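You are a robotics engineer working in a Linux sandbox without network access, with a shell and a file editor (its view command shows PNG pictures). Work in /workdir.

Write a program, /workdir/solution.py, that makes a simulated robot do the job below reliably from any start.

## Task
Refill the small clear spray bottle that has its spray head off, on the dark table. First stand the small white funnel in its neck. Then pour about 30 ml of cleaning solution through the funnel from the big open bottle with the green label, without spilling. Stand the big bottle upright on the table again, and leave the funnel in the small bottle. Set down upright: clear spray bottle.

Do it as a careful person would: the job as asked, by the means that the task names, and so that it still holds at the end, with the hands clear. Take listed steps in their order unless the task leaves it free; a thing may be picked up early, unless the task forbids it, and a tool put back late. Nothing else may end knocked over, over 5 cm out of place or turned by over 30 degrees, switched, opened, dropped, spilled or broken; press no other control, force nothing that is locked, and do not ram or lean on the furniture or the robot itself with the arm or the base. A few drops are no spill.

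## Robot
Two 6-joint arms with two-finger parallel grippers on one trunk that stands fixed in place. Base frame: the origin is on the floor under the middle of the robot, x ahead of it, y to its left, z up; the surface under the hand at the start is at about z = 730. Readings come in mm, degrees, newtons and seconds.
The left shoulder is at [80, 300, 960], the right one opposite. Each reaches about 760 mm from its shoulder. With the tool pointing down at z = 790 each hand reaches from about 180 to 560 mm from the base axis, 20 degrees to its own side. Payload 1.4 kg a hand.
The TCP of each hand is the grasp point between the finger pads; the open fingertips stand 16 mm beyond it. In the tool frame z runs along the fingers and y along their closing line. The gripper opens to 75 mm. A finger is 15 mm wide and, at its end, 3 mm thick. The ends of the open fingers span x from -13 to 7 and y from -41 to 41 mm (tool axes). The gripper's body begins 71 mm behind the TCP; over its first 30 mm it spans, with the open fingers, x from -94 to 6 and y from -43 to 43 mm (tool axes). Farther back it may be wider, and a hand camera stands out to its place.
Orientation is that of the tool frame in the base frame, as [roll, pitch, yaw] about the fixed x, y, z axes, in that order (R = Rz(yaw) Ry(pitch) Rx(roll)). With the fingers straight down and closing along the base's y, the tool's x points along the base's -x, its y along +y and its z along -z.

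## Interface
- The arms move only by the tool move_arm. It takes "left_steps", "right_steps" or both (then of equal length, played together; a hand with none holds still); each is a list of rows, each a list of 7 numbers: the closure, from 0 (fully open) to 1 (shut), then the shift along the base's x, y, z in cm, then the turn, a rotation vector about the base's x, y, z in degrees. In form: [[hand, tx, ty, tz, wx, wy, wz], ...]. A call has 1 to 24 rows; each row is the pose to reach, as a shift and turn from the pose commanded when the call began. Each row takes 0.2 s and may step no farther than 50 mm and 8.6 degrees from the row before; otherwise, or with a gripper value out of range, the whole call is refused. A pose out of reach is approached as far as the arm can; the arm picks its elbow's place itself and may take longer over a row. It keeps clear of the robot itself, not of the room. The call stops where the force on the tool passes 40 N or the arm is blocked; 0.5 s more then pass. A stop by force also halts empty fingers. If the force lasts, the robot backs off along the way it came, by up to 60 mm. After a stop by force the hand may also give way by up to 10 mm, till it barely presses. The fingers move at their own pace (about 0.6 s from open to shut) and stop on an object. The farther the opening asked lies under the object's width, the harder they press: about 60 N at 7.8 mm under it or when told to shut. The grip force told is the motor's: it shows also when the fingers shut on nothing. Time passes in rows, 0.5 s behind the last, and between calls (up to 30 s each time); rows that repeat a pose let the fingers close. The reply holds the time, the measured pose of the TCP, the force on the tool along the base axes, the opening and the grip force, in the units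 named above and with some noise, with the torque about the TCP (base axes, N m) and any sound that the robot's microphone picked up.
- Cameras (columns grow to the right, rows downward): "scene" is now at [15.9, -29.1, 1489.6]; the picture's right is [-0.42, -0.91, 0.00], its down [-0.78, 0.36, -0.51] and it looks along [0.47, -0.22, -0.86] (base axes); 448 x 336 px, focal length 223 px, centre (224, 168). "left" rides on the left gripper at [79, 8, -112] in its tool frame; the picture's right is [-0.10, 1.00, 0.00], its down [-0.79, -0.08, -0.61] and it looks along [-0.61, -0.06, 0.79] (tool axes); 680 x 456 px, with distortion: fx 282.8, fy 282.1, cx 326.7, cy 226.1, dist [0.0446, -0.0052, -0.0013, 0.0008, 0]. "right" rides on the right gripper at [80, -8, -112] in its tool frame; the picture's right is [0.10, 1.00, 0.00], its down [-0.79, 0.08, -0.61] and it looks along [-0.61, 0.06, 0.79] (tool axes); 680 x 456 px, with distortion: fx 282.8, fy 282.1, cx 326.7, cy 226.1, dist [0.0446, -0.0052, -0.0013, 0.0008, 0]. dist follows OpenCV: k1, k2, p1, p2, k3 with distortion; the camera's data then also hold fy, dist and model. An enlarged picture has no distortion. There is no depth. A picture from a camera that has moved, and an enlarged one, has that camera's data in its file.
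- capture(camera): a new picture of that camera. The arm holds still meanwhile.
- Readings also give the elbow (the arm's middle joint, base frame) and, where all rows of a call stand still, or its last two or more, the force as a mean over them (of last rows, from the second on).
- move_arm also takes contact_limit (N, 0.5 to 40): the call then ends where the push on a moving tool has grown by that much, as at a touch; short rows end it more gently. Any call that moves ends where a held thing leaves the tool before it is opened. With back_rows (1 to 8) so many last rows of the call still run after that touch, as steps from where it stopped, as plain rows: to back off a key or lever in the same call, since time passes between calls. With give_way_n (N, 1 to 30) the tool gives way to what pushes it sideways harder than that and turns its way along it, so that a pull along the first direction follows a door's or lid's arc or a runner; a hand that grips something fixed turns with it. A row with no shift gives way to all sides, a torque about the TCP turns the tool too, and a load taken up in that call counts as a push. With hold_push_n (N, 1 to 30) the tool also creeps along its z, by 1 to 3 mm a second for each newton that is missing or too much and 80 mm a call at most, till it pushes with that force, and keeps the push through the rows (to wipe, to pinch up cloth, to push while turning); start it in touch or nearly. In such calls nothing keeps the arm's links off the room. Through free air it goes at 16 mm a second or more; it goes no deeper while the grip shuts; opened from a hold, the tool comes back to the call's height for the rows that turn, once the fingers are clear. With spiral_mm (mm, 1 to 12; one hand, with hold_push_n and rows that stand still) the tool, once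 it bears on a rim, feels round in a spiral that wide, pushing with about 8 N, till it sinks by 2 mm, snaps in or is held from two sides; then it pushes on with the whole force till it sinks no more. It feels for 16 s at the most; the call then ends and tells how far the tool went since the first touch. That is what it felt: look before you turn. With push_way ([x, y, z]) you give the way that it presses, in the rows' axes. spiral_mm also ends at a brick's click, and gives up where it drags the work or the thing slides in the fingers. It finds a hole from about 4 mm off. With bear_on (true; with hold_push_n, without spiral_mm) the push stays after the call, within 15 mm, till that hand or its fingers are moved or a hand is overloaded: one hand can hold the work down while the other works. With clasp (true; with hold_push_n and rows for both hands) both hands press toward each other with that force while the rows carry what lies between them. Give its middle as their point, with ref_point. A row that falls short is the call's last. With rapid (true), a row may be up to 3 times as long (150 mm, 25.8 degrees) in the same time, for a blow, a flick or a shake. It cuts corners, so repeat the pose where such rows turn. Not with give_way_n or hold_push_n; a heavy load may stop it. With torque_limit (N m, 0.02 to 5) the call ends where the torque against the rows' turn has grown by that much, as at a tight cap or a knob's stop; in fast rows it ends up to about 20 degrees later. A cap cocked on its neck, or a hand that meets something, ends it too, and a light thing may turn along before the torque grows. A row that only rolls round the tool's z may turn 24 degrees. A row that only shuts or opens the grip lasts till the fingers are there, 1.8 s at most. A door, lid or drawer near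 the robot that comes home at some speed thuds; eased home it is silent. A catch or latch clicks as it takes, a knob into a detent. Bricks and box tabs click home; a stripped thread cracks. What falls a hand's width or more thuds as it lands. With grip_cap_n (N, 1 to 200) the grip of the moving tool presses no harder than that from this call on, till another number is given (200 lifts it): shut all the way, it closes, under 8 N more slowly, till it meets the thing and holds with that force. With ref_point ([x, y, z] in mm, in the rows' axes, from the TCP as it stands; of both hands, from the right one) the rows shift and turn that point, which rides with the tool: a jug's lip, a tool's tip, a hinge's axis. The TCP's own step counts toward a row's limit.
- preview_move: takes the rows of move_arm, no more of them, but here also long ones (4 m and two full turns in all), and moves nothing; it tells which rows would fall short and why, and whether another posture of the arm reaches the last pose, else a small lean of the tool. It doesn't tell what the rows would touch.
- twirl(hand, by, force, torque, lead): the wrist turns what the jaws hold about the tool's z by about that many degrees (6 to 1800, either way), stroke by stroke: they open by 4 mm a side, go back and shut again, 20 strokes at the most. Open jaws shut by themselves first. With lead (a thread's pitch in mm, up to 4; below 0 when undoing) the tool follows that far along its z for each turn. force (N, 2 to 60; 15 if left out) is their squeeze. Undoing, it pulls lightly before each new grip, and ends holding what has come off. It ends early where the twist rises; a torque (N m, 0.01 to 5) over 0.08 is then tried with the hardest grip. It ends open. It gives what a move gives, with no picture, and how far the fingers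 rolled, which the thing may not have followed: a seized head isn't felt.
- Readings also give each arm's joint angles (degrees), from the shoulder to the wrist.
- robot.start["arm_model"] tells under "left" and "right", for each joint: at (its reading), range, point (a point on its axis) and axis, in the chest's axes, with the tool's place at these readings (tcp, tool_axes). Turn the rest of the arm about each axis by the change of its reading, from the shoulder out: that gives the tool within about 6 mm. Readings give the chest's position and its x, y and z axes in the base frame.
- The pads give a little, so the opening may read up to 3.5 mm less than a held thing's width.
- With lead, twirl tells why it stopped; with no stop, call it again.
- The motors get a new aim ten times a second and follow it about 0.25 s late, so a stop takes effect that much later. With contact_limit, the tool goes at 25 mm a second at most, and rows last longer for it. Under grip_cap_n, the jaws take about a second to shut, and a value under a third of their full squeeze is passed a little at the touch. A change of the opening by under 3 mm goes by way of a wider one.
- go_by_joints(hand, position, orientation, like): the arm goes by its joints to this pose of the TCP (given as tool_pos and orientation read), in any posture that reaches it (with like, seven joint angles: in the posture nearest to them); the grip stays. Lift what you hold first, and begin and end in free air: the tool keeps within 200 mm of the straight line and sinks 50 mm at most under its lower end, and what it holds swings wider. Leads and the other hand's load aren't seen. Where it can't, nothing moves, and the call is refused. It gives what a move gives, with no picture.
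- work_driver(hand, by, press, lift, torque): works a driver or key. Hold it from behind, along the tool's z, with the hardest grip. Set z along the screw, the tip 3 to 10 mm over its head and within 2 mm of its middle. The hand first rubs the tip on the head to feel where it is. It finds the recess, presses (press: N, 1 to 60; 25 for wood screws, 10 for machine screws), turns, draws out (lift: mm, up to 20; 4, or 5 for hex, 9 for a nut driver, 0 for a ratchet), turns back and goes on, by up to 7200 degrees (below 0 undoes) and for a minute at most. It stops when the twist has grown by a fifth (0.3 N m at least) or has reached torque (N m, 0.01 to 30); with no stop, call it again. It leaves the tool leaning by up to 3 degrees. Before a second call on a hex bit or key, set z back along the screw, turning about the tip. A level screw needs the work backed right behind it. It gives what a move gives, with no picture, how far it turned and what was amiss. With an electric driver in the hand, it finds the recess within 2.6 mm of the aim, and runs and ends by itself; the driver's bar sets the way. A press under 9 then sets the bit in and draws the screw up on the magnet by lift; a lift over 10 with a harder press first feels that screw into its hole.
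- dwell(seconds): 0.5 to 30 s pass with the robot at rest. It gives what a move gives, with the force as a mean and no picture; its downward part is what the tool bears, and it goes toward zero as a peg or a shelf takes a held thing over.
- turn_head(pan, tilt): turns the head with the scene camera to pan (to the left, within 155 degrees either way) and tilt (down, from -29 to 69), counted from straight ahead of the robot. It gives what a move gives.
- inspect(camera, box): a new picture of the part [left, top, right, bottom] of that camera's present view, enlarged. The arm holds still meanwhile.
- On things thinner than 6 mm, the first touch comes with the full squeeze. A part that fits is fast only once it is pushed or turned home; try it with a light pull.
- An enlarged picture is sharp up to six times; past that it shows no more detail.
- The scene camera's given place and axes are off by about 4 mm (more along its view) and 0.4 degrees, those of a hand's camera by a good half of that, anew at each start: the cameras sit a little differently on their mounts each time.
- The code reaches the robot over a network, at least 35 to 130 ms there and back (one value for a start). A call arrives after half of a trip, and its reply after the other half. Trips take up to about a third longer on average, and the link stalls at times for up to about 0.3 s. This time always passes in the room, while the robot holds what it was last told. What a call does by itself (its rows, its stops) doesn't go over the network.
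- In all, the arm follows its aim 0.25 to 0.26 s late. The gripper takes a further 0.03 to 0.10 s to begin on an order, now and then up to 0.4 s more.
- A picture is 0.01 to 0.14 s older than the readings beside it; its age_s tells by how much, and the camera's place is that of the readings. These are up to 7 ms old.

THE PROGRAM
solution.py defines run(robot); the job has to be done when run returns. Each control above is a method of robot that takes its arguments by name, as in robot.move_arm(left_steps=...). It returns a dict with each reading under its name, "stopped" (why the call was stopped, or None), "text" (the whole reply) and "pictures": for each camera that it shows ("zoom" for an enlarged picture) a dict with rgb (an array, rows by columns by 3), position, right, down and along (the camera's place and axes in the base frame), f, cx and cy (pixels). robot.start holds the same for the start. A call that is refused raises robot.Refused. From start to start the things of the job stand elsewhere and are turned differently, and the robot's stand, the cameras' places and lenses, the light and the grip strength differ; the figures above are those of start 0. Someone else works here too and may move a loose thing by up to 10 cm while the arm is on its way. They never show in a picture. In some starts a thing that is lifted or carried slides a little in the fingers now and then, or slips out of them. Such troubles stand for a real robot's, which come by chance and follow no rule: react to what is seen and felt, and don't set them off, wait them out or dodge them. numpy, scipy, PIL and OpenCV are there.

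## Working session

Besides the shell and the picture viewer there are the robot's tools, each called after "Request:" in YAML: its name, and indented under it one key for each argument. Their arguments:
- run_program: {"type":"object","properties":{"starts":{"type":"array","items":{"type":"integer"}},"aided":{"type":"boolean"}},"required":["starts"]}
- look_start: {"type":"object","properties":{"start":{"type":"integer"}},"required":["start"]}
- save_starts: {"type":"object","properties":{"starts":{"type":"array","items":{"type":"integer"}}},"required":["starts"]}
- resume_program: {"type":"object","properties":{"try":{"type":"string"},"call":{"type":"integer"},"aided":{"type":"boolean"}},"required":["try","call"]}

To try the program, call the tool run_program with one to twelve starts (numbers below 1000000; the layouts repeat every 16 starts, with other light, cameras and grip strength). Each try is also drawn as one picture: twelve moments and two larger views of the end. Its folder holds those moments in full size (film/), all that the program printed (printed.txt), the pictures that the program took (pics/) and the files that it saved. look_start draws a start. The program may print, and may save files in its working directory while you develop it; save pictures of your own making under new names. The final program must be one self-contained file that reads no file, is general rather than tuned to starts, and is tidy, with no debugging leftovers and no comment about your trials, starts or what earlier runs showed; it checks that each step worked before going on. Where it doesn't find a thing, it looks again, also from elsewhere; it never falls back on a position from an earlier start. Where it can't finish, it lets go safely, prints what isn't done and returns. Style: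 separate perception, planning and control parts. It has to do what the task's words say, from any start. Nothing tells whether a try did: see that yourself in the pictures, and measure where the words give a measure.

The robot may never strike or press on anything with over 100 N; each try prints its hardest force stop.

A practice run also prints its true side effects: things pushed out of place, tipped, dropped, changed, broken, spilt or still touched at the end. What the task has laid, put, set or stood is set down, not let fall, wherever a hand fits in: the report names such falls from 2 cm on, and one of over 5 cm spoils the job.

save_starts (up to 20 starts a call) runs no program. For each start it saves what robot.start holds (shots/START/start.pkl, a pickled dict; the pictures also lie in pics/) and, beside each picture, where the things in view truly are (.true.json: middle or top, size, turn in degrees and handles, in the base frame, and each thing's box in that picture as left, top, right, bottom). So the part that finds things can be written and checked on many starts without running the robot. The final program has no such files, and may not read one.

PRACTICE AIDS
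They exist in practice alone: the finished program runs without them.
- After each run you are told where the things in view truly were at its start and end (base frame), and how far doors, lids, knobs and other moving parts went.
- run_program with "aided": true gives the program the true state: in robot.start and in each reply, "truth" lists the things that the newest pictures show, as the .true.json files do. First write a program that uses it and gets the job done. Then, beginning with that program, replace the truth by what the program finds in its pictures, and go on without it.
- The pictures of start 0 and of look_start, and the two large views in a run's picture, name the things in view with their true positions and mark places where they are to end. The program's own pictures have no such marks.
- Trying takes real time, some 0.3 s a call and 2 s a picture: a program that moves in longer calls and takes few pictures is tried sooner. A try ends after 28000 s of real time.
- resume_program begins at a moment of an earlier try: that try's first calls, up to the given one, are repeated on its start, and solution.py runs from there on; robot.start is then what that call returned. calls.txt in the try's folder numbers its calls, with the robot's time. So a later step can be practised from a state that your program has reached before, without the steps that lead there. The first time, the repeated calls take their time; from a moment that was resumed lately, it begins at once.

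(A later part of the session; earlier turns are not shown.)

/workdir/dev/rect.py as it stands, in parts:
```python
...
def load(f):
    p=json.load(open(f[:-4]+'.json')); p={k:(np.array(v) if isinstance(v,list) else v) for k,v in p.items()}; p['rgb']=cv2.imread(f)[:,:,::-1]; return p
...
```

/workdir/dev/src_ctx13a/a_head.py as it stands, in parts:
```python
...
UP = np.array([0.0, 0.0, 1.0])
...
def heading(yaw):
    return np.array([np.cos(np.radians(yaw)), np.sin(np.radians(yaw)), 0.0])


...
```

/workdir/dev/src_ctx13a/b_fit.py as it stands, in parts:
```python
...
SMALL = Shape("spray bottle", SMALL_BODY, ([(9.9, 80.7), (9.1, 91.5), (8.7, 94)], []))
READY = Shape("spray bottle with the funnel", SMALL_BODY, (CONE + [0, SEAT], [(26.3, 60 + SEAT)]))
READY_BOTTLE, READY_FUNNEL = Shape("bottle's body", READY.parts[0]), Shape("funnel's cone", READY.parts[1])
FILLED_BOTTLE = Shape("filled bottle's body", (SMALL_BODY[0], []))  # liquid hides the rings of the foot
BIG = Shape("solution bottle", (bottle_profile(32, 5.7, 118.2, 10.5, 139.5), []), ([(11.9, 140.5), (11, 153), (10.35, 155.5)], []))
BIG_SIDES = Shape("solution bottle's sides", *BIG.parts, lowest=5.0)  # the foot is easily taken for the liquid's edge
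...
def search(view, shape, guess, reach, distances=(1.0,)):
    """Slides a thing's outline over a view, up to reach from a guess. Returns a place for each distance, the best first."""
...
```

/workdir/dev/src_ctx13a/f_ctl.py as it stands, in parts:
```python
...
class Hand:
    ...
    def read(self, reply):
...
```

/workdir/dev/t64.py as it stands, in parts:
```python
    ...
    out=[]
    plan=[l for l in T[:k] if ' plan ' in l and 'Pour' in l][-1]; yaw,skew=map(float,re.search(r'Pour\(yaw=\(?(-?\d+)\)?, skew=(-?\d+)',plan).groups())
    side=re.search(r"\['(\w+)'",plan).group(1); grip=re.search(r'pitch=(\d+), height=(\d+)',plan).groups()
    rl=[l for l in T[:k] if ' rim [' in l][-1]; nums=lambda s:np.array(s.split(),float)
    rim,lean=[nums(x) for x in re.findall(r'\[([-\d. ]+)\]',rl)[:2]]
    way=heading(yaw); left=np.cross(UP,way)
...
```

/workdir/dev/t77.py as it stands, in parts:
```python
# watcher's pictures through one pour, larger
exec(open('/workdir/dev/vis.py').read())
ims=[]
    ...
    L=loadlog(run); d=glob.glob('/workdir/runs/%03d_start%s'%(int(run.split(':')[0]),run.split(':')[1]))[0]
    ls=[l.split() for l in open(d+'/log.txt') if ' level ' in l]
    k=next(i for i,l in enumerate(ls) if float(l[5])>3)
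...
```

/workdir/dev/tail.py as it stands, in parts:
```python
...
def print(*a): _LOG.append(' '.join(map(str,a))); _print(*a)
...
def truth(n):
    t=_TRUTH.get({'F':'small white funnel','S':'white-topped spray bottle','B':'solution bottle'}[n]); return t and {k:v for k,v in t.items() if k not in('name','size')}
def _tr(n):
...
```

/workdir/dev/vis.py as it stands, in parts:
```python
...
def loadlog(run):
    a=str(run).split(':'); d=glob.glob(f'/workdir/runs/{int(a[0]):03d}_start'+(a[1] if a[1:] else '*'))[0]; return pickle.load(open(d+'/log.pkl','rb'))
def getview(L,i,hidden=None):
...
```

```bash
cd /workdir; cat > dev/t78.py <<'EOF'
# decomposition of the lip error (aided dev logs)
exec(open('/workdir/dev/vis.py').read())
import re
rows=[]
for d in [d for a in sys.argv[1:] for d in sorted(glob.glob('/workdir/runs/'+a))]:
    if not os.path.exists(d+'/log.pkl'): continue
    L=pickle.load(open(d+'/log.pkl','rb')); T=open(d+'/log.txt').read().split('\n')
    lv=[i for i,l in enumerate(T) if ' level ' in l]
    if not lv: continue
    k=next((i for i in lv if float(T[i].split()[5])>3),None)
    if k is None: continue
    plan=[l for l in T[:k] if ' plan ' in l and 'Pour' in l][-1]; yaw,skew=map(float,re.search(r'Pour\(yaw=\(?(-?\d+)\)?, skew=(-?\d+)',plan).groups())
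    side=re.search(r"\['(\w+)'",plan).group(1)
    ri=[i for i in range(k) if ' rim [' in T[i]][-1]; nums=lambda s:np.array(s.split(),float)
    rim,lean=[nums(x) for x in re.findall(r'\[([-\d. ]+)\]',T[ri])[:2]]
    way=heading(yaw); left=np.cross(UP,way); W=np.c_[way,left,UP]
    sv=[l for l in T[:k] if ' survey ' in l][-1]; head=np.array(eval(sv.split('survey')[1].replace("'spray bottle with the funnel'","'R'"))and dict(eval(sv.split('survey')[1]))['spray bottle with the funnel']+[858.])
    wl=[l for l in T[:k] if ' sight ' in l and 'with the funnel' in l and side not in l][-1]; wf=nums(re.findall(r'\[([-\d. ]+)\]',wl)[0])+128*UP
    fi=int(T[ri].split()[2][1:])
    j=max(i for i in range(fi) if L['fits'][i]['shape']=="spray bottle's body" or "body" in L['fits'][i]['shape'])
    cone=L['fits'][j-1]; Fb=cone['foot']+128*cone['axis']; tr=cone['truth']
    jb=max(i for i in range(j) if L['fits'][i]['shape']==BIG.name); fb=L['fits'][jb]
    Ft=np.array(tr['small white funnel']['centre'])+30*UP; Bt=np.array(tr['solution bottle']['centre']); Bb=fb['foot']+78*fb['axis']
    cam=L['views'][cone['view']]['p']
    vb,vt=(Fb-Bb)@W,(Ft-Bt)@W
    psi=np.degrees(np.arctan2(vb[1],vb[0])-np.arctan2(vt[1],vt[0]))
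    i=lv[max(lv.index(k)-1,0)]
    f=L['fits'][int(T[i].split()[2][1:])-1]; tr=f['truth']; B=tr['solution bottle']; F=tr['small white funnel']
    c=np.array(B['centre'])-np.array(F['centre'])-30*UP; cb=f['foot']+78*f['axis']-rim
    e=(c-cb)@W
    perr=(f['foot']+78*f['axis']-np.array(B['centre']))@W
    print('%s %5s sk%4d err %s | peek v %s verr %s psi %5.1f | hand-true %s hand-head %s hand-watch %s| pos err peek %s pour %s drift %s'%(d[-12:],side,skew,e,vb,vb-vt,psi,(Fb-Ft)@W,((rim-head)@W)[:2],((rim-wf)@W)[:2],(Bb-Bt)@W,perr,(rim-Fb)@W))
    rows.append(dict(n=d[-12:],e=e,skew=skew,vb=vb,vt=vt,psi=psi,hh=(rim-head)@W,hw=(rim-wf)@W,ht=(rim-Ft)@W,pp=(Bb-Bt)@W,pq=perr,drift=(rim-Fb)@W,lean=np.r_[lean,0]@W))
pickle.dump(rows,open('/workdir/dev/dec.pkl','wb'))
EOF
python3 dev/t78.py '03[89]*' '04[034]*' 2>&1 | cut -c1-260
```

```text
038_start128 right sk -15 err [ 2.86  4.8  -2.2 ] | peek v [ 56.44 -90.54 -66.18] verr [ 2.03  3.23 -6.18] psi   1.8 | hand-true [-2.04  4.55  1.36] hand-head [6.97 6.48] hand-watch [-5.61 12.48]| pos err peek [-4.07  1.32  7.54] pour [-4.58 -1.38  7.  ] drift
038_start129 right sk -15 err [-3.01 -1.07 -3.39] | peek v [ 57.32 -89.09 -59.56] verr [-0.68 -0.09 -3.56] psi  -0.3 | hand-true [-2.36  0.53  0.47] hand-head [-2.6 -0.7] hand-watch [-25.7  -0.2]| pos err peek [-1.68  0.62  4.03] pour [1.41 1.37 4.09] drift [ 
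038_start130 right sk -15 err [ 5.69  1.25 -1.82] | peek v [ 56.14 -81.33 -57.24] verr [ 3.11 -0.01  0.76] psi   1.5 | hand-true [ 8.08 -1.53  2.99] hand-head [9.33 3.39] hand-watch [ 4.74 -2.76]| pos err peek [ 4.96 -1.52  2.23] pour [ 2.93 -1.39  1.42] drift
038_start131 right sk -28 err [-3.6  -5.34 -6.79] | peek v [ 53.04 -74.28 -54.59] verr [-5.86 -5.17 -1.59] psi  -4.9 | hand-true [ 0.86 -7.98  0.52] hand-head [ -0.37 -10.97] hand-watch [-13.98 -12.75]| pos err peek [ 6.71 -2.81  2.12] pour [ 5.35 -1.95  3.89]
038_start132 right sk -15 err [-2.    1.5   0.31] | peek v [ 55.26 -92.21 -59.98] verr [-1.31 -1.7   0.02] psi  -1.1 | hand-true [-0.36  1.46  0.34] hand-head [ 2.97 13.58] hand-watch [0.64 0.64]| pos err peek [0.96 3.16 0.32] pour [ 1.44  0.05 -0.11] drift [-
038_start133 right sk -28 err [-3.9   1.4  -3.37] | peek v [ 53.29 -73.02 -61.85] verr [-3.96  0.15 -1.85] psi  -1.9 | hand-true [-2.22  1.39  0.14] hand-head [2.   4.73] hand-watch [-6.43  4.14]| pos err peek [1.74 1.24 1.99] pour [ 2.07 -0.03  3.17] drift [ 
038_start134 right sk  15 err [-8.9   3.69 -7.41] | peek v [ 52.11  92.19 -60.22] verr [-4.89  4.19 -1.22] psi   3.5 | hand-true [-4.32  0.65  2.37] hand-head [-11.2  -3.7] hand-watch [-18.   -2.2]| pos err peek [ 0.57 -3.54  3.59] pour [ 5.7  -3.39  7.31] dri
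038_start135 right sk -15 err [-0.59  6.82  5.89] | peek v [ 54.83 -85.8  -57.82] verr [ 1.9   3.55 -4.82] psi   1.9 | hand-true [-3.37 11.46  4.43] hand-head [-3.61  5.35] hand-watch [ 8.92 20.82]| pos err peek [-5.27  7.91  9.25] pour [-3.35  3.62  3.11] dri
039_start136 right sk -15 err [-4.46 -4.52 -7.65] | peek v [-300.15   58.89   61.39] verr [-359.91  150.55  119.39] psi 225.8 | hand-true [  0.17 -10.08   2.47] hand-head [  6.5 -14.2] hand-watch [  2.24 -12.24]| pos err peek [ 360.09 -160.63 -116.92] pour [ 5
039_start137 right sk -15 err [ 4.01  8.23 11.86] | peek v [-240.94  -37.55   30.29] verr [-297.51   60.03   87.29] psi -111.2 | hand-true [ 3.6  11.63  4.57] hand-head [8.13 6.01] hand-watch [ 1.56 10.75]| pos err peek [301.11 -48.4  -82.72] pour [-2.24 -0.1 
039_start138 right sk -28 err [-2.03 -2.57  4.5 ] | peek v [ -61.91 -162.44   58.61] verr [-120.83  -88.67  113.61] psi -59.5 | hand-true [0.73 0.3  1.39] hand-head [13.68 -5.74] hand-watch [-23.5   23.58]| pos err peek [ 121.56   88.97 -112.21] pour [ 2.    3
039_start139 right sk  45 err [-1.21  0.18  1.25] | peek v [ 97.25 216.81  48.8 ] verr [ 38.76 160.76 103.8 ] psi  22.1 | hand-true [2.92 1.45 4.44] hand-head [5.85 2.5 ] hand-watch [-1.27 -6.45]| pos err peek [ -35.85 -159.32  -99.36] pour [4.16 1.55 3.65] dr
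039_start140  left sk  28 err [ 0.56  0.79 -2.41] | peek v [-105.29 -208.11   60.05] verr [-161.69 -287.21  118.05] psi -171.4 | hand-true [ 3.37  1.63 -0.1 ] hand-head [5.75 4.46] hand-watch [ 1.86 -3.09]| pos err peek [ 165.06  288.84 -118.15] pour [ 3.19  0
039_start141 right sk -28 err [1.94 3.39 3.37] | peek v [-262.12   47.14   46.27] verr [-311.36  128.42  109.27] psi 228.6 | hand-true [3.9  5.24 2.2 ] hand-head [0.65 4.88] hand-watch [ 5.7  14.72]| pos err peek [ 315.25 -123.17 -107.07] pour [0.94 1.62 0.73]
039_start142 right sk -28 err [-4.75 -2.82 -7.07] | peek v [-206.2  -112.29   46.27] verr [-265.92  -42.85  102.27] psi -102.1 | hand-true [-3.57 -1.73 -3.46] hand-head [0.52 1.11] hand-watch [6.82 0.59]| pos err peek [ 262.36   41.12 -105.72] pour [2.3  1.06 
039_start143 right sk -15 err [-5.99 -0.9  -2.62] | peek v [ 186.05 -290.6    36.02] verr [ 129.45 -199.13   95.02] psi   0.9 | hand-true [0.54 4.3  1.32] hand-head [-3.83 -0.4 ] hand-watch [-30.61 -12.86]| pos err peek [-128.9   203.43  -93.7 ] pour [7.44 3.9
040_start144 right sk -15 err [ 0.46  3.99 -2.29] | peek v [-147.68 -215.19   43.86] verr [-193.53 -120.6   103.86] psi -60.3 | hand-true [-4.    5.2   0.78] hand-head [-3.27  2.93] hand-watch [-1.13 13.24]| pos err peek [ 189.53  125.8  -103.08] pour [-4.1   
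040_start145 right sk  15 err [-1.13 -1.18 -3.24] | peek v [-166.41  224.12   44.98] verr [-219.45  132.91  101.98] psi  66.8 | hand-true [ 1.75  0.35 -1.19] hand-head [-1.98  2.12] hand-watch [11.81 13.36]| pos err peek [ 221.2  -132.56 -103.17] pour [3.39 1.
040_start146 right sk  15 err [ -6.46   5.81 -11.78] | peek v [-14.52 418.16  58.39] verr [-77.89 331.92 114.39] psi  38.3 | hand-true [-8.25 -1.04 -1.65] hand-head [6.4  0.12] hand-watch [1.32 2.72]| pos err peek [  69.63 -332.97 -116.04] pour [-0.03 -7.37  7
040_start147  left sk  28 err [-1.52 -3.06  0.98] | peek v [-107.26 -306.46   45.56] verr [-164.62 -385.3   101.56] psi -163.3 | hand-true [-1.2  -6.62  2.67] hand-head [2.22 0.54] hand-watch [11.59  1.14]| pos err peek [163.41 378.68 -98.89] pour [ 1.22 -1.93
040_start148 right sk -15 err [-2.53  0.79  1.47] | peek v [-173.5  -238.37   52.99] verr [-227.24 -146.45  112.99] psi -66.4 | hand-true [-1.25  0.35  4.09] hand-head [-5.09  8.2 ] hand-watch [-0.92 -0.49]| pos err peek [ 225.98  146.8  -108.9 ] pour [ 0.98 -
040_start149 right sk -28 err [-4.63  1.7  -0.69] | peek v [-198.25  -93.66   48.06] verr [-252.41  -19.86  111.06] psi -101.0 | hand-true [-1.31  2.21 -0.01] hand-head [6.32 9.65] hand-watch [-1.73  3.39]| pos err peek [ 251.1    22.07 -111.07] pour [3.79 0.3
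040_start150 right sk  15 err [-4.35  3.75 -5.65] | peek v [-10.38 441.19  52.51] verr [-70.38 348.19 111.51] psi  34.2 | hand-true [-5.73 -0.65  1.51] hand-head [1.8 4. ] hand-watch [-13.9  -7.8]| pos err peek [  64.65 -348.84 -109.99] pour [ 0.15 -4.75  5.45
040_start151 right sk -15 err [-2.11  4.94  2.51] | peek v [-312.55  100.41   40.51] verr [-368.19  192.14   95.51] psi 221.0 | hand-true [-3.24  7.6   1.88] hand-head [-5.75 -1.33] hand-watch [ 9.73 15.86]| pos err peek [ 364.95 -184.54  -93.63] pour [-1.59  
040_start155 right sk -45 err [-0.64  4.76  0.52] | peek v [-231.78  -15.45   45.1 ] verr [-285.52   41.11  102.1 ] psi -129.7 | hand-true [0.51 4.32 4.24] hand-head [4.6  0.35] hand-watch [5.66 7.21]| pos err peek [286.03 -36.8  -97.86] pour [ 0.99 -1.58  5.4
040_start159 right sk -15 err [-6.81 -1.44 -2.12] | peek v [ 184.96 -289.39   37.95] verr [ 126.94 -200.37   94.95] psi  -0.5 | hand-true [-1.54  4.94  1.49] hand-head [-3.65 -3.77] hand-watch [-31.16 -12.39]| pos err peek [-128.48  205.31  -93.46] pour [6.44 
043_start178 right sk -15 err [ 5.97 -0.15 -1.82] | peek v [-411.58  -14.21   61.31] verr [-464.58   77.59  115.31] psi -118.0 | hand-true [ 9.04 -5.21  2.98] hand-head [16.48  0.05] hand-watch [ 0.73 -0.27]| pos err peek [ 473.62  -82.8  -112.33] pour [ 3.59 
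043_start183 right sk -15 err [-1.56  6.5   5.66] | peek v [-313.27  103.46   45.06] verr [-366.    195.96   99.06] psi 222.0 | hand-true [-3.68 11.35  5.29] hand-head [-6.11  5.82] hand-watch [ 9.37 18.35]| pos err peek [ 362.32 -184.61  -93.77] pour [-2.7   
044_start173 right sk -28 err [5.95 3.16 2.3 ] | peek v [-258.44   47.34   46.66] verr [-306.54  124.65  102.66] psi 227.7 | hand-true [7.95 5.71 2.25] hand-head [17.18  7.84] hand-watch [ 9.91 14.04]| pos err peek [ 314.5  -118.94 -100.41] pour [1.07 2.28 1.5
044_start178 right sk -15 err [ 7.53  0.58 -3.38] | peek v [-409.58  -15.78   61.49] verr [-462.22   77.39  116.49] psi -117.3 | hand-true [ 9.79 -3.95  2.98] hand-head [17.36  1.13] hand-watch [ 6.85 -2.86]| pos err peek [ 472.01  -81.34 -113.5 ] pour [ 2.9  
044_start179  left sk  28 err [-5.55 -2.8  -0.78] | peek v [-108.29 -305.58   47.2 ] verr [-163.46 -383.97  107.2 ] psi -164.4 | hand-true [-1.74 -6.05  3.27] hand-head [ 3.45 -4.13] hand-watch [12.58  6.77]| pos err peek [ 161.72  377.93 -103.94] pour [ 4.88 
044_start180 right sk -28 err [-0.98 -0.06 -1.09] | peek v [-169.74 -227.61   49.67] verr [-219.24 -154.08  106.67] psi -70.7 | hand-true [-0.84 -1.95  3.38] hand-head [-7.   -1.06] hand-watch [-1.84 -3.96]| pos err peek [ 218.4   152.12 -103.29] pour [ 0.34 -
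044_start183 right sk -15 err [-0.68  7.43  5.68] | peek v [-313.58  104.67   43.15] verr [-366.58  198.14   98.15] psi 222.0 | hand-true [-3.   11.42  4.88] hand-head [-5.41  5.9 ] hand-watch [10.43 18.64]| pos err peek [ 363.58 -186.72  -93.28] pour [-2.87  
044_start184 right sk -15 err [-2.9  -4.09 -6.39] | peek v [-302.93  -18.07   61.42] verr [-360.4    73.46  122.42] psi -118.7 | hand-true [ 3.36 -8.42  3.14] hand-head [ 2.12 -7.67] hand-watch [ 5.94 -3.5 ]| pos err peek [ 363.76  -81.88 -119.28] pour [ 7.25 
044_start187 right sk -45 err [-1.62  4.25  1.05] | peek v [-224.23  -87.15   46.18] verr [-274.58  -30.37  100.18] psi -110.3 | hand-true [-0.95  4.08  4.65] hand-head [-1.38 -3.59] hand-watch [15.62 -0.94]| pos err peek [273.63  34.45 -95.53] pour [ 0.64 -1.
044_start190 right sk -28 err [-9.39 -3.58 -6.36] | peek v [-162.67 -160.36   52.48] verr [-222.07  -88.23  113.48] psi -84.9 | hand-true [-4.82 -7.54  4.21] hand-head [ 1.41 -2.69] hand-watch [-0.07 -6.15]| pos err peek [ 217.24   80.7  -109.27] pour [ 5.86 -
044_start191 right sk -15 err [-11.67  -2.4   -1.96] | peek v [ 182.18 -291.37   38.56] verr [ 121.01 -202.16   96.56] psi  -2.4 | hand-true [-3.4   4.13  3.13] hand-head [-5.41  7.04] hand-watch [-34.23  -8.24]| pos err peek [-124.41  206.29  -93.43] pour [9.
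```

```bash
cd /workdir; python3 - <<'EOF'
import re
s=open('dev/t78.py').read()
s=s.replace("jb=max(i for i in range(j) if L['fits'][i]['shape']==BIG.name); fb=L['fits'][jb]","hl=[l for l in T[:ri] if ' held ' in l and int(l.split()[2][1:])<=j][-1]")
s=s.replace("Bb=fb['foot']+78*fb['axis']","Bb=nums(re.search(r'at \\[([-\\d. ]+)\\]',hl).group(1))")
s=s.replace("    print('%s %5s sk%4d err","    0 and print('%s %5s sk%4d err")
open('dev/t78.py','w').write(s)
EOF
python3 dev/t78.py '03[89]*' '04[034]*'; python3 - <<'EOF'
import pickle,numpy as np
np.set_printoptions(suppress=True,precision=2,linewidth=200)
R=pickle.load(open('/workdir/dev/dec.pkl','rb'))
e=np.array([r['e'] for r in R]); print(len(R),'mean',e.mean(0),'sd',e.std(0))
def reg(name,X,y):
    X=np.c_[np.ones(len(y)),X]; c=np.linalg.lstsq(X,y,rcond=None)[0]; res=y-X@c
    H=np.einsum('ij,ji->i',X,np.linalg.pinv(X)); print(name,c,'sd %.2f loo %.2f'%(res.std(),np.sqrt(np.mean((res/(1-H))**2))),'range',res.min().round(1),res.max().round(1))
g=lambda k,i:np.array([r[k][i] for r in R])
ve=np.array([r['vb']-r['vt'] for r in R])
reg('hand-head',g('hh',0),e[:,0]); reg('hand-watch',g('hw',0),e[:,0]); reg('both',np.c_[g('hh',0),g('hw',0)],e[:,0]); reg('hand-true',g('ht',0),e[:,0])
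reg('verr',ve[:,0],e[:,0]); reg('drift',g('drift',0),e[:,0]); reg('lean',np.c_[g('lean',0),g('lean',1)*np.sign([r['skew'] for r in R])],e[:,0])
reg('poserr change',g('pq',0)-g('pp',0),e[:,0])
print('verr',ve.mean(0),ve.std(0)); d=np.array([r['pq']-r['pp'] for r in R]); print('pos change',d.mean(0),d.std(0)); print('drift',np.array([r['drift'] for r in R]).std(0))
reg('left hand-head',g('hh',1),e[:,1])
for r,v,dd in zip(R,ve,d): print(r['n'],r['skew'],'err',r['e'],'verr',v,'chg',dd,'drift',r['drift'],'hh',r['hh'][:2])
EOF
```

```text
37 mean [-1.89  1.18 -1.21] sd [4.27 3.6  4.59]
hand-head [-2.64  0.37] sd 3.42 loo 3.62 range -7.3 4.9
hand-watch [-1.61  0.16] sd 3.73 loo 3.93 range -7.8 8.1
both [-2.33  0.32  0.12] sd 3.04 loo 3.25 range -7.5 4.4
hand-true [-2.01  0.73] sd 3.17 loo 3.32 range -8.1 6.1
verr [-3.87 -0.01] sd 3.79 loo 4.03 range -8.2 9.6
drift [-0.86 -3.03] sd 3.53 loo 3.68 range -7.1 10.3
lean [-0.31 -1.75 -0.76] sd 3.30 loo 3.68 range -6.5 8.3
poserr change [-3.9  -0.01] sd 3.74 loo 3.98 range -8.1 9.6
verr [-166.91   -1.4    82.66] [166.21 168.01  45.27]
pos change [-164.68   -2.79   84.44] [168.5  166.22  45.18]
drift [0.79 1.04 3.07]
left hand-head [0.73 0.35] sd 3.01 loo 3.18 range -5.6 5.4
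038_start128 -15.0 err [ 2.86  4.8  -2.2 ] verr [ 2.03  3.23 -6.18] chg [-0.51 -2.7  -0.54] drift [ 0.31 -1.13  3.44] hh [6.97 6.48]
038_start129 -15.0 err [-3.01 -1.07 -3.39] verr [-0.68 -0.09 -3.56] chg [3.1  0.75 0.06] drift [ 0.76 -0.23  0.23] hh [-2.6 -0.7]
038_start130 -15.0 err [ 5.69  1.25 -1.82] verr [ 3.11 -0.01  0.76] chg [-2.03  0.13 -0.81] drift [ 0.55  1.39 -3.39] hh [9.33 3.39]
038_start131 -28.0 err [-3.6  -5.34 -6.79] verr [-5.86 -5.17 -1.59] chg [-1.36  0.86  1.78] drift [ 0.89  0.69 -3.42] hh [ -0.37 -10.97]
038_start132 -15.0 err [-2.    1.5   0.31] verr [-1.31 -1.7   0.02] chg [ 0.48 -3.11 -0.42] drift [-0.21  0.1  -0.14] hh [ 2.97 13.58]
038_start133 -28.0 err [-3.9   1.4  -3.37] verr [-3.96  0.15 -1.85] chg [ 0.33 -1.27  1.18] drift [ 0.39 -0.02 -0.34] hh [2.   4.73]
038_start134 15.0 err [-8.9   3.69 -7.41] verr [-4.89  4.19 -1.22] chg [5.13 0.16 3.72] drift [ 1.12 -0.35 -2.47] hh [-11.2  -3.7]
038_start135 -15.0 err [-0.59  6.82  5.89] verr [ 1.9   3.55 -4.82] chg [ 1.92 -4.28 -6.14] drift [-0.57 -1.02  4.57] hh [-3.61  5.35]
039_start136 -15.0 err [-4.46 -4.52 -7.65] verr [-359.91  150.55  119.39] chg [-354.55  155.7   122.77] drift [ 0.91  0.63 -4.27] hh [  6.5 -14.2]
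039_start137 -15.0 err [ 4.01  8.23 11.86] verr [-297.51   60.03   87.29] chg [-303.35   48.3    83.56] drift [-1.83 -3.5   8.13] hh [8.13 6.01]
039_start138 -28.0 err [-2.03 -2.57  4.5 ] verr [-120.83  -88.67  113.61] chg [-119.56  -85.36  107.21] drift [-0.76  0.74 -1.89] hh [13.68 -5.74]
039_start139 45.0 err [-1.21  0.18  1.25] verr [ 38.76 160.76 103.8 ] chg [ 40.01 160.86 103.01] drift [0.04 0.28 0.46] hh [5.85 2.5 ]
039_start140 28.0 err [ 0.56  0.79 -2.41] verr [-161.69 -287.21  118.05] chg [-161.87 -288.77  117.16] drift [ 0.38 -0.77 -3.3 ] hh [5.75 4.46]
039_start141 -28.0 err [1.94 3.39 3.37] verr [-311.36  128.42  109.27] chg [-314.31  124.79  107.8 ] drift [-1.02 -0.23  1.9 ] hh [0.65 4.88]
039_start142 -28.0 err [-4.75 -2.82 -7.07] verr [-265.92  -42.85  102.27] chg [-260.06  -40.06  108.49] drift [ 1.12 -0.03 -0.84] hh [0.52 1.11]
039_start143 -15.0 err [-5.99 -0.9  -2.62] verr [ 129.45 -199.13   95.02] chg [ 136.35 -199.45  100.21] drift [ 0.91 -1.22  2.58] hh [-3.83 -0.4 ]
040_start144 -15.0 err [ 0.46  3.99 -2.29] verr [-193.53 -120.6   103.86] chg [-193.63 -125.49  108.97] drift [ 0.36 -0.9   2.82] hh [-3.27  2.93]
040_start145 15.0 err [-1.13 -1.18 -3.24] verr [-219.45  132.91  101.98] chg [-217.8   134.45  105.21] drift [ 0.51  0.36 -0.01] hh [-1.98  2.12]
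040_start146 15.0 err [ -6.46   5.81 -11.78] verr [-77.89 331.92 114.39] chg [-69.66 325.6  124.01] drift [ 1.76 -0.51 -2.15] hh [6.4  0.12]
040_start147 28.0 err [-1.52 -3.06  0.98] verr [-164.62 -385.3   101.56] chg [-162.19 -380.61  105.11] drift [0.9  1.63 4.53] hh [2.22 0.54]
040_start148 -15.0 err [-2.53  0.79  1.47] verr [-227.24 -146.45  112.99] chg [-225.01 -147.16  111.53] drift [-0.3   0.08  0.01] hh [-5.09  8.2 ]
040_start149 -28.0 err [-4.63  1.7  -0.69] verr [-252.41  -19.86  111.06] chg [-247.31  -21.71  111.96] drift [ 0.47 -0.16  0.21] hh [6.32 9.65]
040_start150 15.0 err [-4.35  3.75 -5.65] verr [-70.38 348.19 111.51] chg [-64.49 344.09 115.44] drift [ 1.53 -0.35 -1.71] hh [1.8 4. ]
040_start151 -15.0 err [-2.11  4.94  2.51] verr [-368.19  192.14   95.51] chg [-366.54  186.06   97.32] drift [-0.46 -1.14  4.32] hh [-5.75 -1.33]
040_start155 -45.0 err [-0.64  4.76  0.52] verr [-285.52   41.11  102.1 ] chg [-285.04   35.22  103.33] drift [-0.15 -1.13  1.76] hh [4.6  0.35]
040_start159 -15.0 err [-6.81 -1.44 -2.12] verr [ 126.94 -200.37   94.95] chg [ 134.92 -200.56  100.88] drift [ 1.17 -1.62  3.81] hh [-3.65 -3.77]
043_start178 -15.0 err [ 5.97 -0.15 -1.82] verr [-464.58   77.59  115.31] chg [-470.04   79.    112.85] drift [ 0.51  1.26 -4.28] hh [16.48  0.05]
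043_start183 -15.0 err [-1.56  6.5   5.66] verr [-366.    195.96   99.06] chg [-365.02  188.56   97.41] drift [-0.57 -0.9   4.01] hh [-6.11  5.82]
044_start173 -28.0 err [5.95 3.16 2.3 ] verr [-306.54  124.65  102.66] chg [-313.42  121.23  101.91] drift [-0.93 -0.27  1.55] hh [17.18  7.84]
044_start178 -15.0 err [ 7.53  0.58 -3.38] verr [-462.22   77.39  116.49] chg [-469.11   77.89  116.18] drift [ 0.64  1.09 -3.68] hh [17.36  1.13]
044_start179 28.0 err [-5.55 -2.8  -0.78] verr [-163.46 -383.97  107.2 ] chg [-156.85 -379.19  112.42] drift [1.06 1.98 4.43] hh [ 3.45 -4.13]
044_start180 -28.0 err [-0.98 -0.06 -1.09] verr [-219.24 -154.08  106.67] chg [-218.06 -153.84  107.19] drift [ 0.2   0.18 -0.58] hh [-7.   -1.06]
044_start183 -15.0 err [-0.68  7.43  5.68] verr [-366.58  198.14   98.15] chg [-366.45  189.83   96.39] drift [-0.55 -0.88  3.92] hh [-5.41  5.9 ]
044_start184 -15.0 err [-2.9  -4.09 -6.39] verr [-360.4    73.46  122.42] chg [-356.51   78.44  124.77] drift [ 0.99  0.89 -4.04] hh [ 2.12 -7.67]
044_start187 -45.0 err [-1.62  4.25  1.05] verr [-274.58  -30.37  100.18] chg [-273.    -35.59  100.88] drift [-0.03 -0.98  1.75] hh [-1.38 -3.59]
044_start190 -28.0 err [-9.39 -3.58 -6.36] verr [-222.07  -88.23  113.48] chg [-211.39  -84.75  119.53] drift [ 1.29 -0.1  -0.31] hh [ 1.41 -2.69]
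044_start191 -15.0 err [-11.67  -2.4   -1.96] verr [ 121.01 -202.16   96.56] chg [ 133.9  -201.16  101.89] drift [ 1.22 -1.4   3.37] hh [-5.41  7.04]Traceback (most recent call last):
  File "/workdir/dev/t78.py", line 22, in <module>
    hl=[l for l in T[:ri] if ' held ' in l and int(l.split()[2][1:])<=j][-1]
                                               ~~~^^^^^^^^^^^^^^^^^^
ValueError: invalid literal for int() with base 10: 'topped'
```

```bash
cd /workdir; sed -i "s/if ' held ' in l and int/if ' held [' in l and int/" dev/t78.py
python3 dev/t78.py '03[5-9]*' '04[034]*'; cat > dev/t79.py <<'EOF'
import pickle,numpy as np
np.set_printoptions(suppress=True,precision=2,linewidth=200)
R=[r for r in pickle.load(open('/workdir/dev/dec.pkl','rb')) if abs(r['e'][0])<14]
e=np.array([r['e'] for r in R]); print(len(R),'mean',e.mean(0),'sd',e.std(0))
def reg(name,X,y):
    X=np.c_[np.ones(len(y)),X]; c=np.linalg.lstsq(X,y,rcond=None)[0]; res=y-X@c
    H=np.einsum('ij,ji->i',X,np.linalg.pinv(X)); print(name,c,'sd %.2f loo %.2f'%(res.std(),np.sqrt(np.mean((res/(1-H))**2))),'range',res.min().round(1),res.max().round(1))
g=lambda k,i:np.array([r[k][i] for r in R])
ve=np.array([r['vb']-r['vt'] for r in R]); sg=np.sign([r['skew'] for r in R])
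reg('hand-head',g('hh',0),e[:,0]); reg('hand-watch',g('hw',0),e[:,0]); reg('both',np.c_[g('hh',0),g('hw',0)],e[:,0]); reg('hand-true',g('ht',0),e[:,0])
reg('verr',ve[:,0],e[:,0]); reg('lean',np.c_[g('lean',0),g('lean',1)*sg],e[:,0]); reg('lean ahead',g('lean',0),e[:,0])
reg('lean ahead+hh',np.c_[g('lean',0),g('hh',0)],e[:,0]); reg('lean ahead+hh+hw',np.c_[g('lean',0),g('hh',0),g('hw',0)],e[:,0])
reg('poserr change',g('pq',0)-g('pp',0),e[:,0])
print('verr',ve.mean(0),ve.std(0)); d=np.array([r['pq']-r['pp'] for r in R]); print('pos change',d.mean(0),d.std(0)); print('drift',np.array([r['drift'] for r in R]).std(0))
reg('chg~lean',g('lean',0),d[:,0]); reg('verr~lean',g('lean',0),ve[:,0]);reg('verr~hh',g('hh',0),ve[:,0]); reg('chg~hh',g('hh',0),d[:,0])
print(np.corrcoef(ve[:,0],d[:,0])[0,1])
reg('left hand-head',g('hh',1),e[:,1])
import sys
if len(sys.argv)>1:
  for r,v,dd in zip(R,ve,d): print(r['n'],int(r['n'].split('t')[-1])%16,r['skew'],'err',r['e'][0].round(1),'verr',v[0].round(1),'chg',dd[0].round(1),'lean',r['lean'][:2],'hh',r['hh'][0].round(1))
EOF
python3 dev/t79.py 1
```

```text
48 mean [-1.21  1.13 -0.83] sd [4.23 3.39 4.63]
hand-head [-1.86  0.36] sd 3.52 loo 3.66 range -8.0 6.9
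hand-watch [-1.01  0.15] sd 3.68 loo 3.82 range -8.4 7.5
both [-1.6   0.3   0.12] sd 3.15 loo 3.32 range -8.2 6.3
hand-true [-1.76  0.75] sd 3.01 loo 3.11 range -8.3 5.9
verr [-0.2   0.91] sd 1.90 loo 1.98 range -4.5 5.1
lean [ 0.16 -1.81 -0.72] sd 3.09 loo 3.33 range -7.0 8.0
lean ahead [-0.38 -1.62] sd 3.41 loo 3.54 range -7.9 9.9
lean ahead+hh [-1.04 -1.5   0.33] sd 2.64 loo 2.87 range -8.2 5.1
lean ahead+hh+hw [-1.01 -1.31  0.3   0.06] sd 2.52 loo 2.85 range -6.0 4.8
poserr change [-0.74 -1.26] sd 3.54 loo 3.68 range -8.8 7.5
verr [-1.1   0.65 -2.51] [4.14 3.17 3.39]
pos change [ 0.37 -0.77 -0.97] [1.85 1.97 3.38]
drift [0.8  1.16 3.16]
chg~lean [0.34 0.06] sd 1.85 loo 1.93 range -4.5 4.9
verr~lean [-0.05 -2.06] sd 2.64 loo 2.75 range -6.9 5.5
verr~hh [-1.5   0.22] sd 3.89 loo 4.04 range -8.9 7.4
chg~hh [ 0.66 -0.16] sd 1.54 loo 1.63 range -2.5 3.5
-0.1356986282218446
left hand-head [0.86 0.35] sd 2.80 loo 2.92 range -5.8 5.2
035_start102 6 -15.0 err 3.8 verr 5.9 chg 1.6 lean [-1.15  0.72] hh 0.2
035_start105 9 -15.0 err 1.2 verr 1.5 chg -1.0 lean [-2.33 -4.88] hh -5.4
035_start107 11 -45.0 err 1.3 verr 2.0 chg 0.6 lean [ 0.02 -1.97] hh -3.9
035_start108 12 28.0 err 2.5 verr 1.6 chg -0.3 lean [ 1.   -2.44] hh 11.3
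035_start111 15 -15.0 err -6.5 verr -6.2 chg 1.7 lean [ 2.1  -2.44] hh -8.9
/035_start97 1 -15.0 err -0.4 verr -0.6 chg 0.6 lean [ 1.3 -0.4] hh 1.4
/035_start98 2 -28.0 err 7.3 verr 5.8 chg -2.6 lean [-2.08  3.04] hh 6.2
/035_start99 3 28.0 err -0.1 verr -0.7 chg -0.0 lean [1.1 4.1] hh -0.3
036_start116 4 -28.0 err 0.6 verr 0.6 chg 0.1 lean [0.14 0.57] hh 2.0
036_start123 11 -45.0 err 0.2 verr 2.1 chg 1.6 lean [-0.32 -2.36] hh 5.9
037_start117 5 28.0 err 1.9 verr 0.4 chg -1.4 lean [0.08 0.29] hh 4.7
038_start128 0 -15.0 err 2.9 verr 2.3 chg -0.3 lean [ 0.62 -2.32] hh 7.0
038_start129 1 -15.0 err -3.0 verr -0.6 chg 3.2 lean [ 1.3 -0.4] hh -2.6
038_start130 2 -15.0 err 5.7 verr 3.3 chg -1.8 lean [0.92 2.19] hh 9.3
038_start131 3 -28.0 err -3.6 verr -5.6 chg -1.1 lean [2.52 1.81] hh -0.4
038_start132 4 -15.0 err -2.0 verr -1.1 chg 0.7 lean [-0.28  0.14] hh 3.0
038_start133 5 -28.0 err -3.9 verr -3.7 chg 0.6 lean [ 0.72 -0.05] hh 2.0
038_start134 6 15.0 err -8.9 verr -4.6 chg 5.4 lean [ 2.6 -0.8] hh -11.2
038_start135 7 -15.0 err -0.6 verr 2.1 chg 2.1 lean [-1.27 -2.62] hh -3.6
039_start136 8 -15.0 err -4.5 verr -6.8 chg -1.4 lean [2.68 1.96] hh 6.5
039_start137 9 -15.0 err 4.0 verr 3.6 chg -2.2 lean [-2.33 -4.45] hh 8.1
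039_start138 10 -28.0 err -2.0 verr -0.7 chg 0.6 lean [-1.83  2.04] hh 13.7
039_start139 11 45.0 err -1.2 verr -1.1 chg 0.1 lean [0.09 0.44] hh 5.9
039_start140 12 28.0 err 0.6 verr -2.2 chg -2.3 lean [ 1.01 -2.03] hh 5.8
039_start141 13 -28.0 err 1.9 verr 3.8 chg 0.8 lean [-2.38 -0.68] hh 0.6
039_start142 14 -28.0 err -4.7 verr -7.8 chg -1.9 lean [ 2.38 -0.13] hh 0.5
039_start143 15 -15.0 err -6.0 verr -4.2 chg 2.7 lean [ 1.44 -1.89] hh -3.8
040_start144 0 -15.0 err 0.5 verr 2.6 chg 2.5 lean [ 0.82 -1.98] hh -3.3
040_start145 1 15.0 err -1.1 verr -1.5 chg 0.1 lean [-0.28  0.28] hh -2.0
040_start146 2 15.0 err -6.5 verr -9.1 chg -0.8 lean [ 3.19 -0.93] hh 6.4
040_start147 3 28.0 err -1.5 verr -2.2 chg 0.3 lean [1.93 3.73] hh 2.2
040_start148 4 -15.0 err -2.5 verr -1.3 chg 0.9 lean [-0.42  0.14] hh -5.1
040_start149 5 -28.0 err -4.6 verr -3.8 chg 1.3 lean [ 1.06 -0.43] hh 6.3
040_start150 6 15.0 err -4.4 verr -6.1 chg -0.2 lean [ 2.7 -0.7] hh 1.8
040_start151 7 -15.0 err -2.1 verr -0.5 chg 1.2 lean [-1.1  -2.47] hh -5.8
040_start155 11 -45.0 err -0.6 verr 1.4 chg 1.9 lean [-0.28 -1.84] hh 4.6
040_start159 15 -15.0 err -6.8 verr -8.1 chg -0.2 lean [ 2.08 -2.75] hh -3.6
043_start178 2 -15.0 err 6.0 verr 2.1 chg -3.3 lean [1.14 2.62] hh 16.5
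043_start183 7 -15.0 err -1.6 verr 0.2 chg 1.2 lean [-1.37 -2.23] hh -6.1
044_start173 13 -28.0 err 5.9 verr 7.5 chg 0.7 lean [-2.16 -0.67] hh 17.2
044_start178 2 -15.0 err 7.5 verr 2.8 chg -4.0 lean [1.26 2.23] hh 17.4
044_start179 3 28.0 err -5.5 verr -3.0 chg 3.6 lean [2.05 3.8 ] hh 3.4
044_start180 4 -28.0 err -1.0 verr -2.0 chg -0.8 lean [0.42 0.28] hh -7.0
044_start183 7 -15.0 err -0.7 verr 1.1 chg 1.3 lean [-1.27 -2.2 ] hh -5.4
044_start184 8 -15.0 err -2.9 verr -4.6 chg -0.8 lean [2.16 2.06] hh 2.1
044_start187 11 -45.0 err -1.6 verr 1.4 chg 2.9 lean [-0.11 -1.79] hh -1.4
044_start190 14 -28.0 err -9.4 verr -7.9 chg 2.8 lean [ 2.62 -0.35] hh 1.4
044_start191 15 -15.0 err -11.7 verr -11.2 chg 1.7 lean [ 2.1  -2.44] hh -5.4
```

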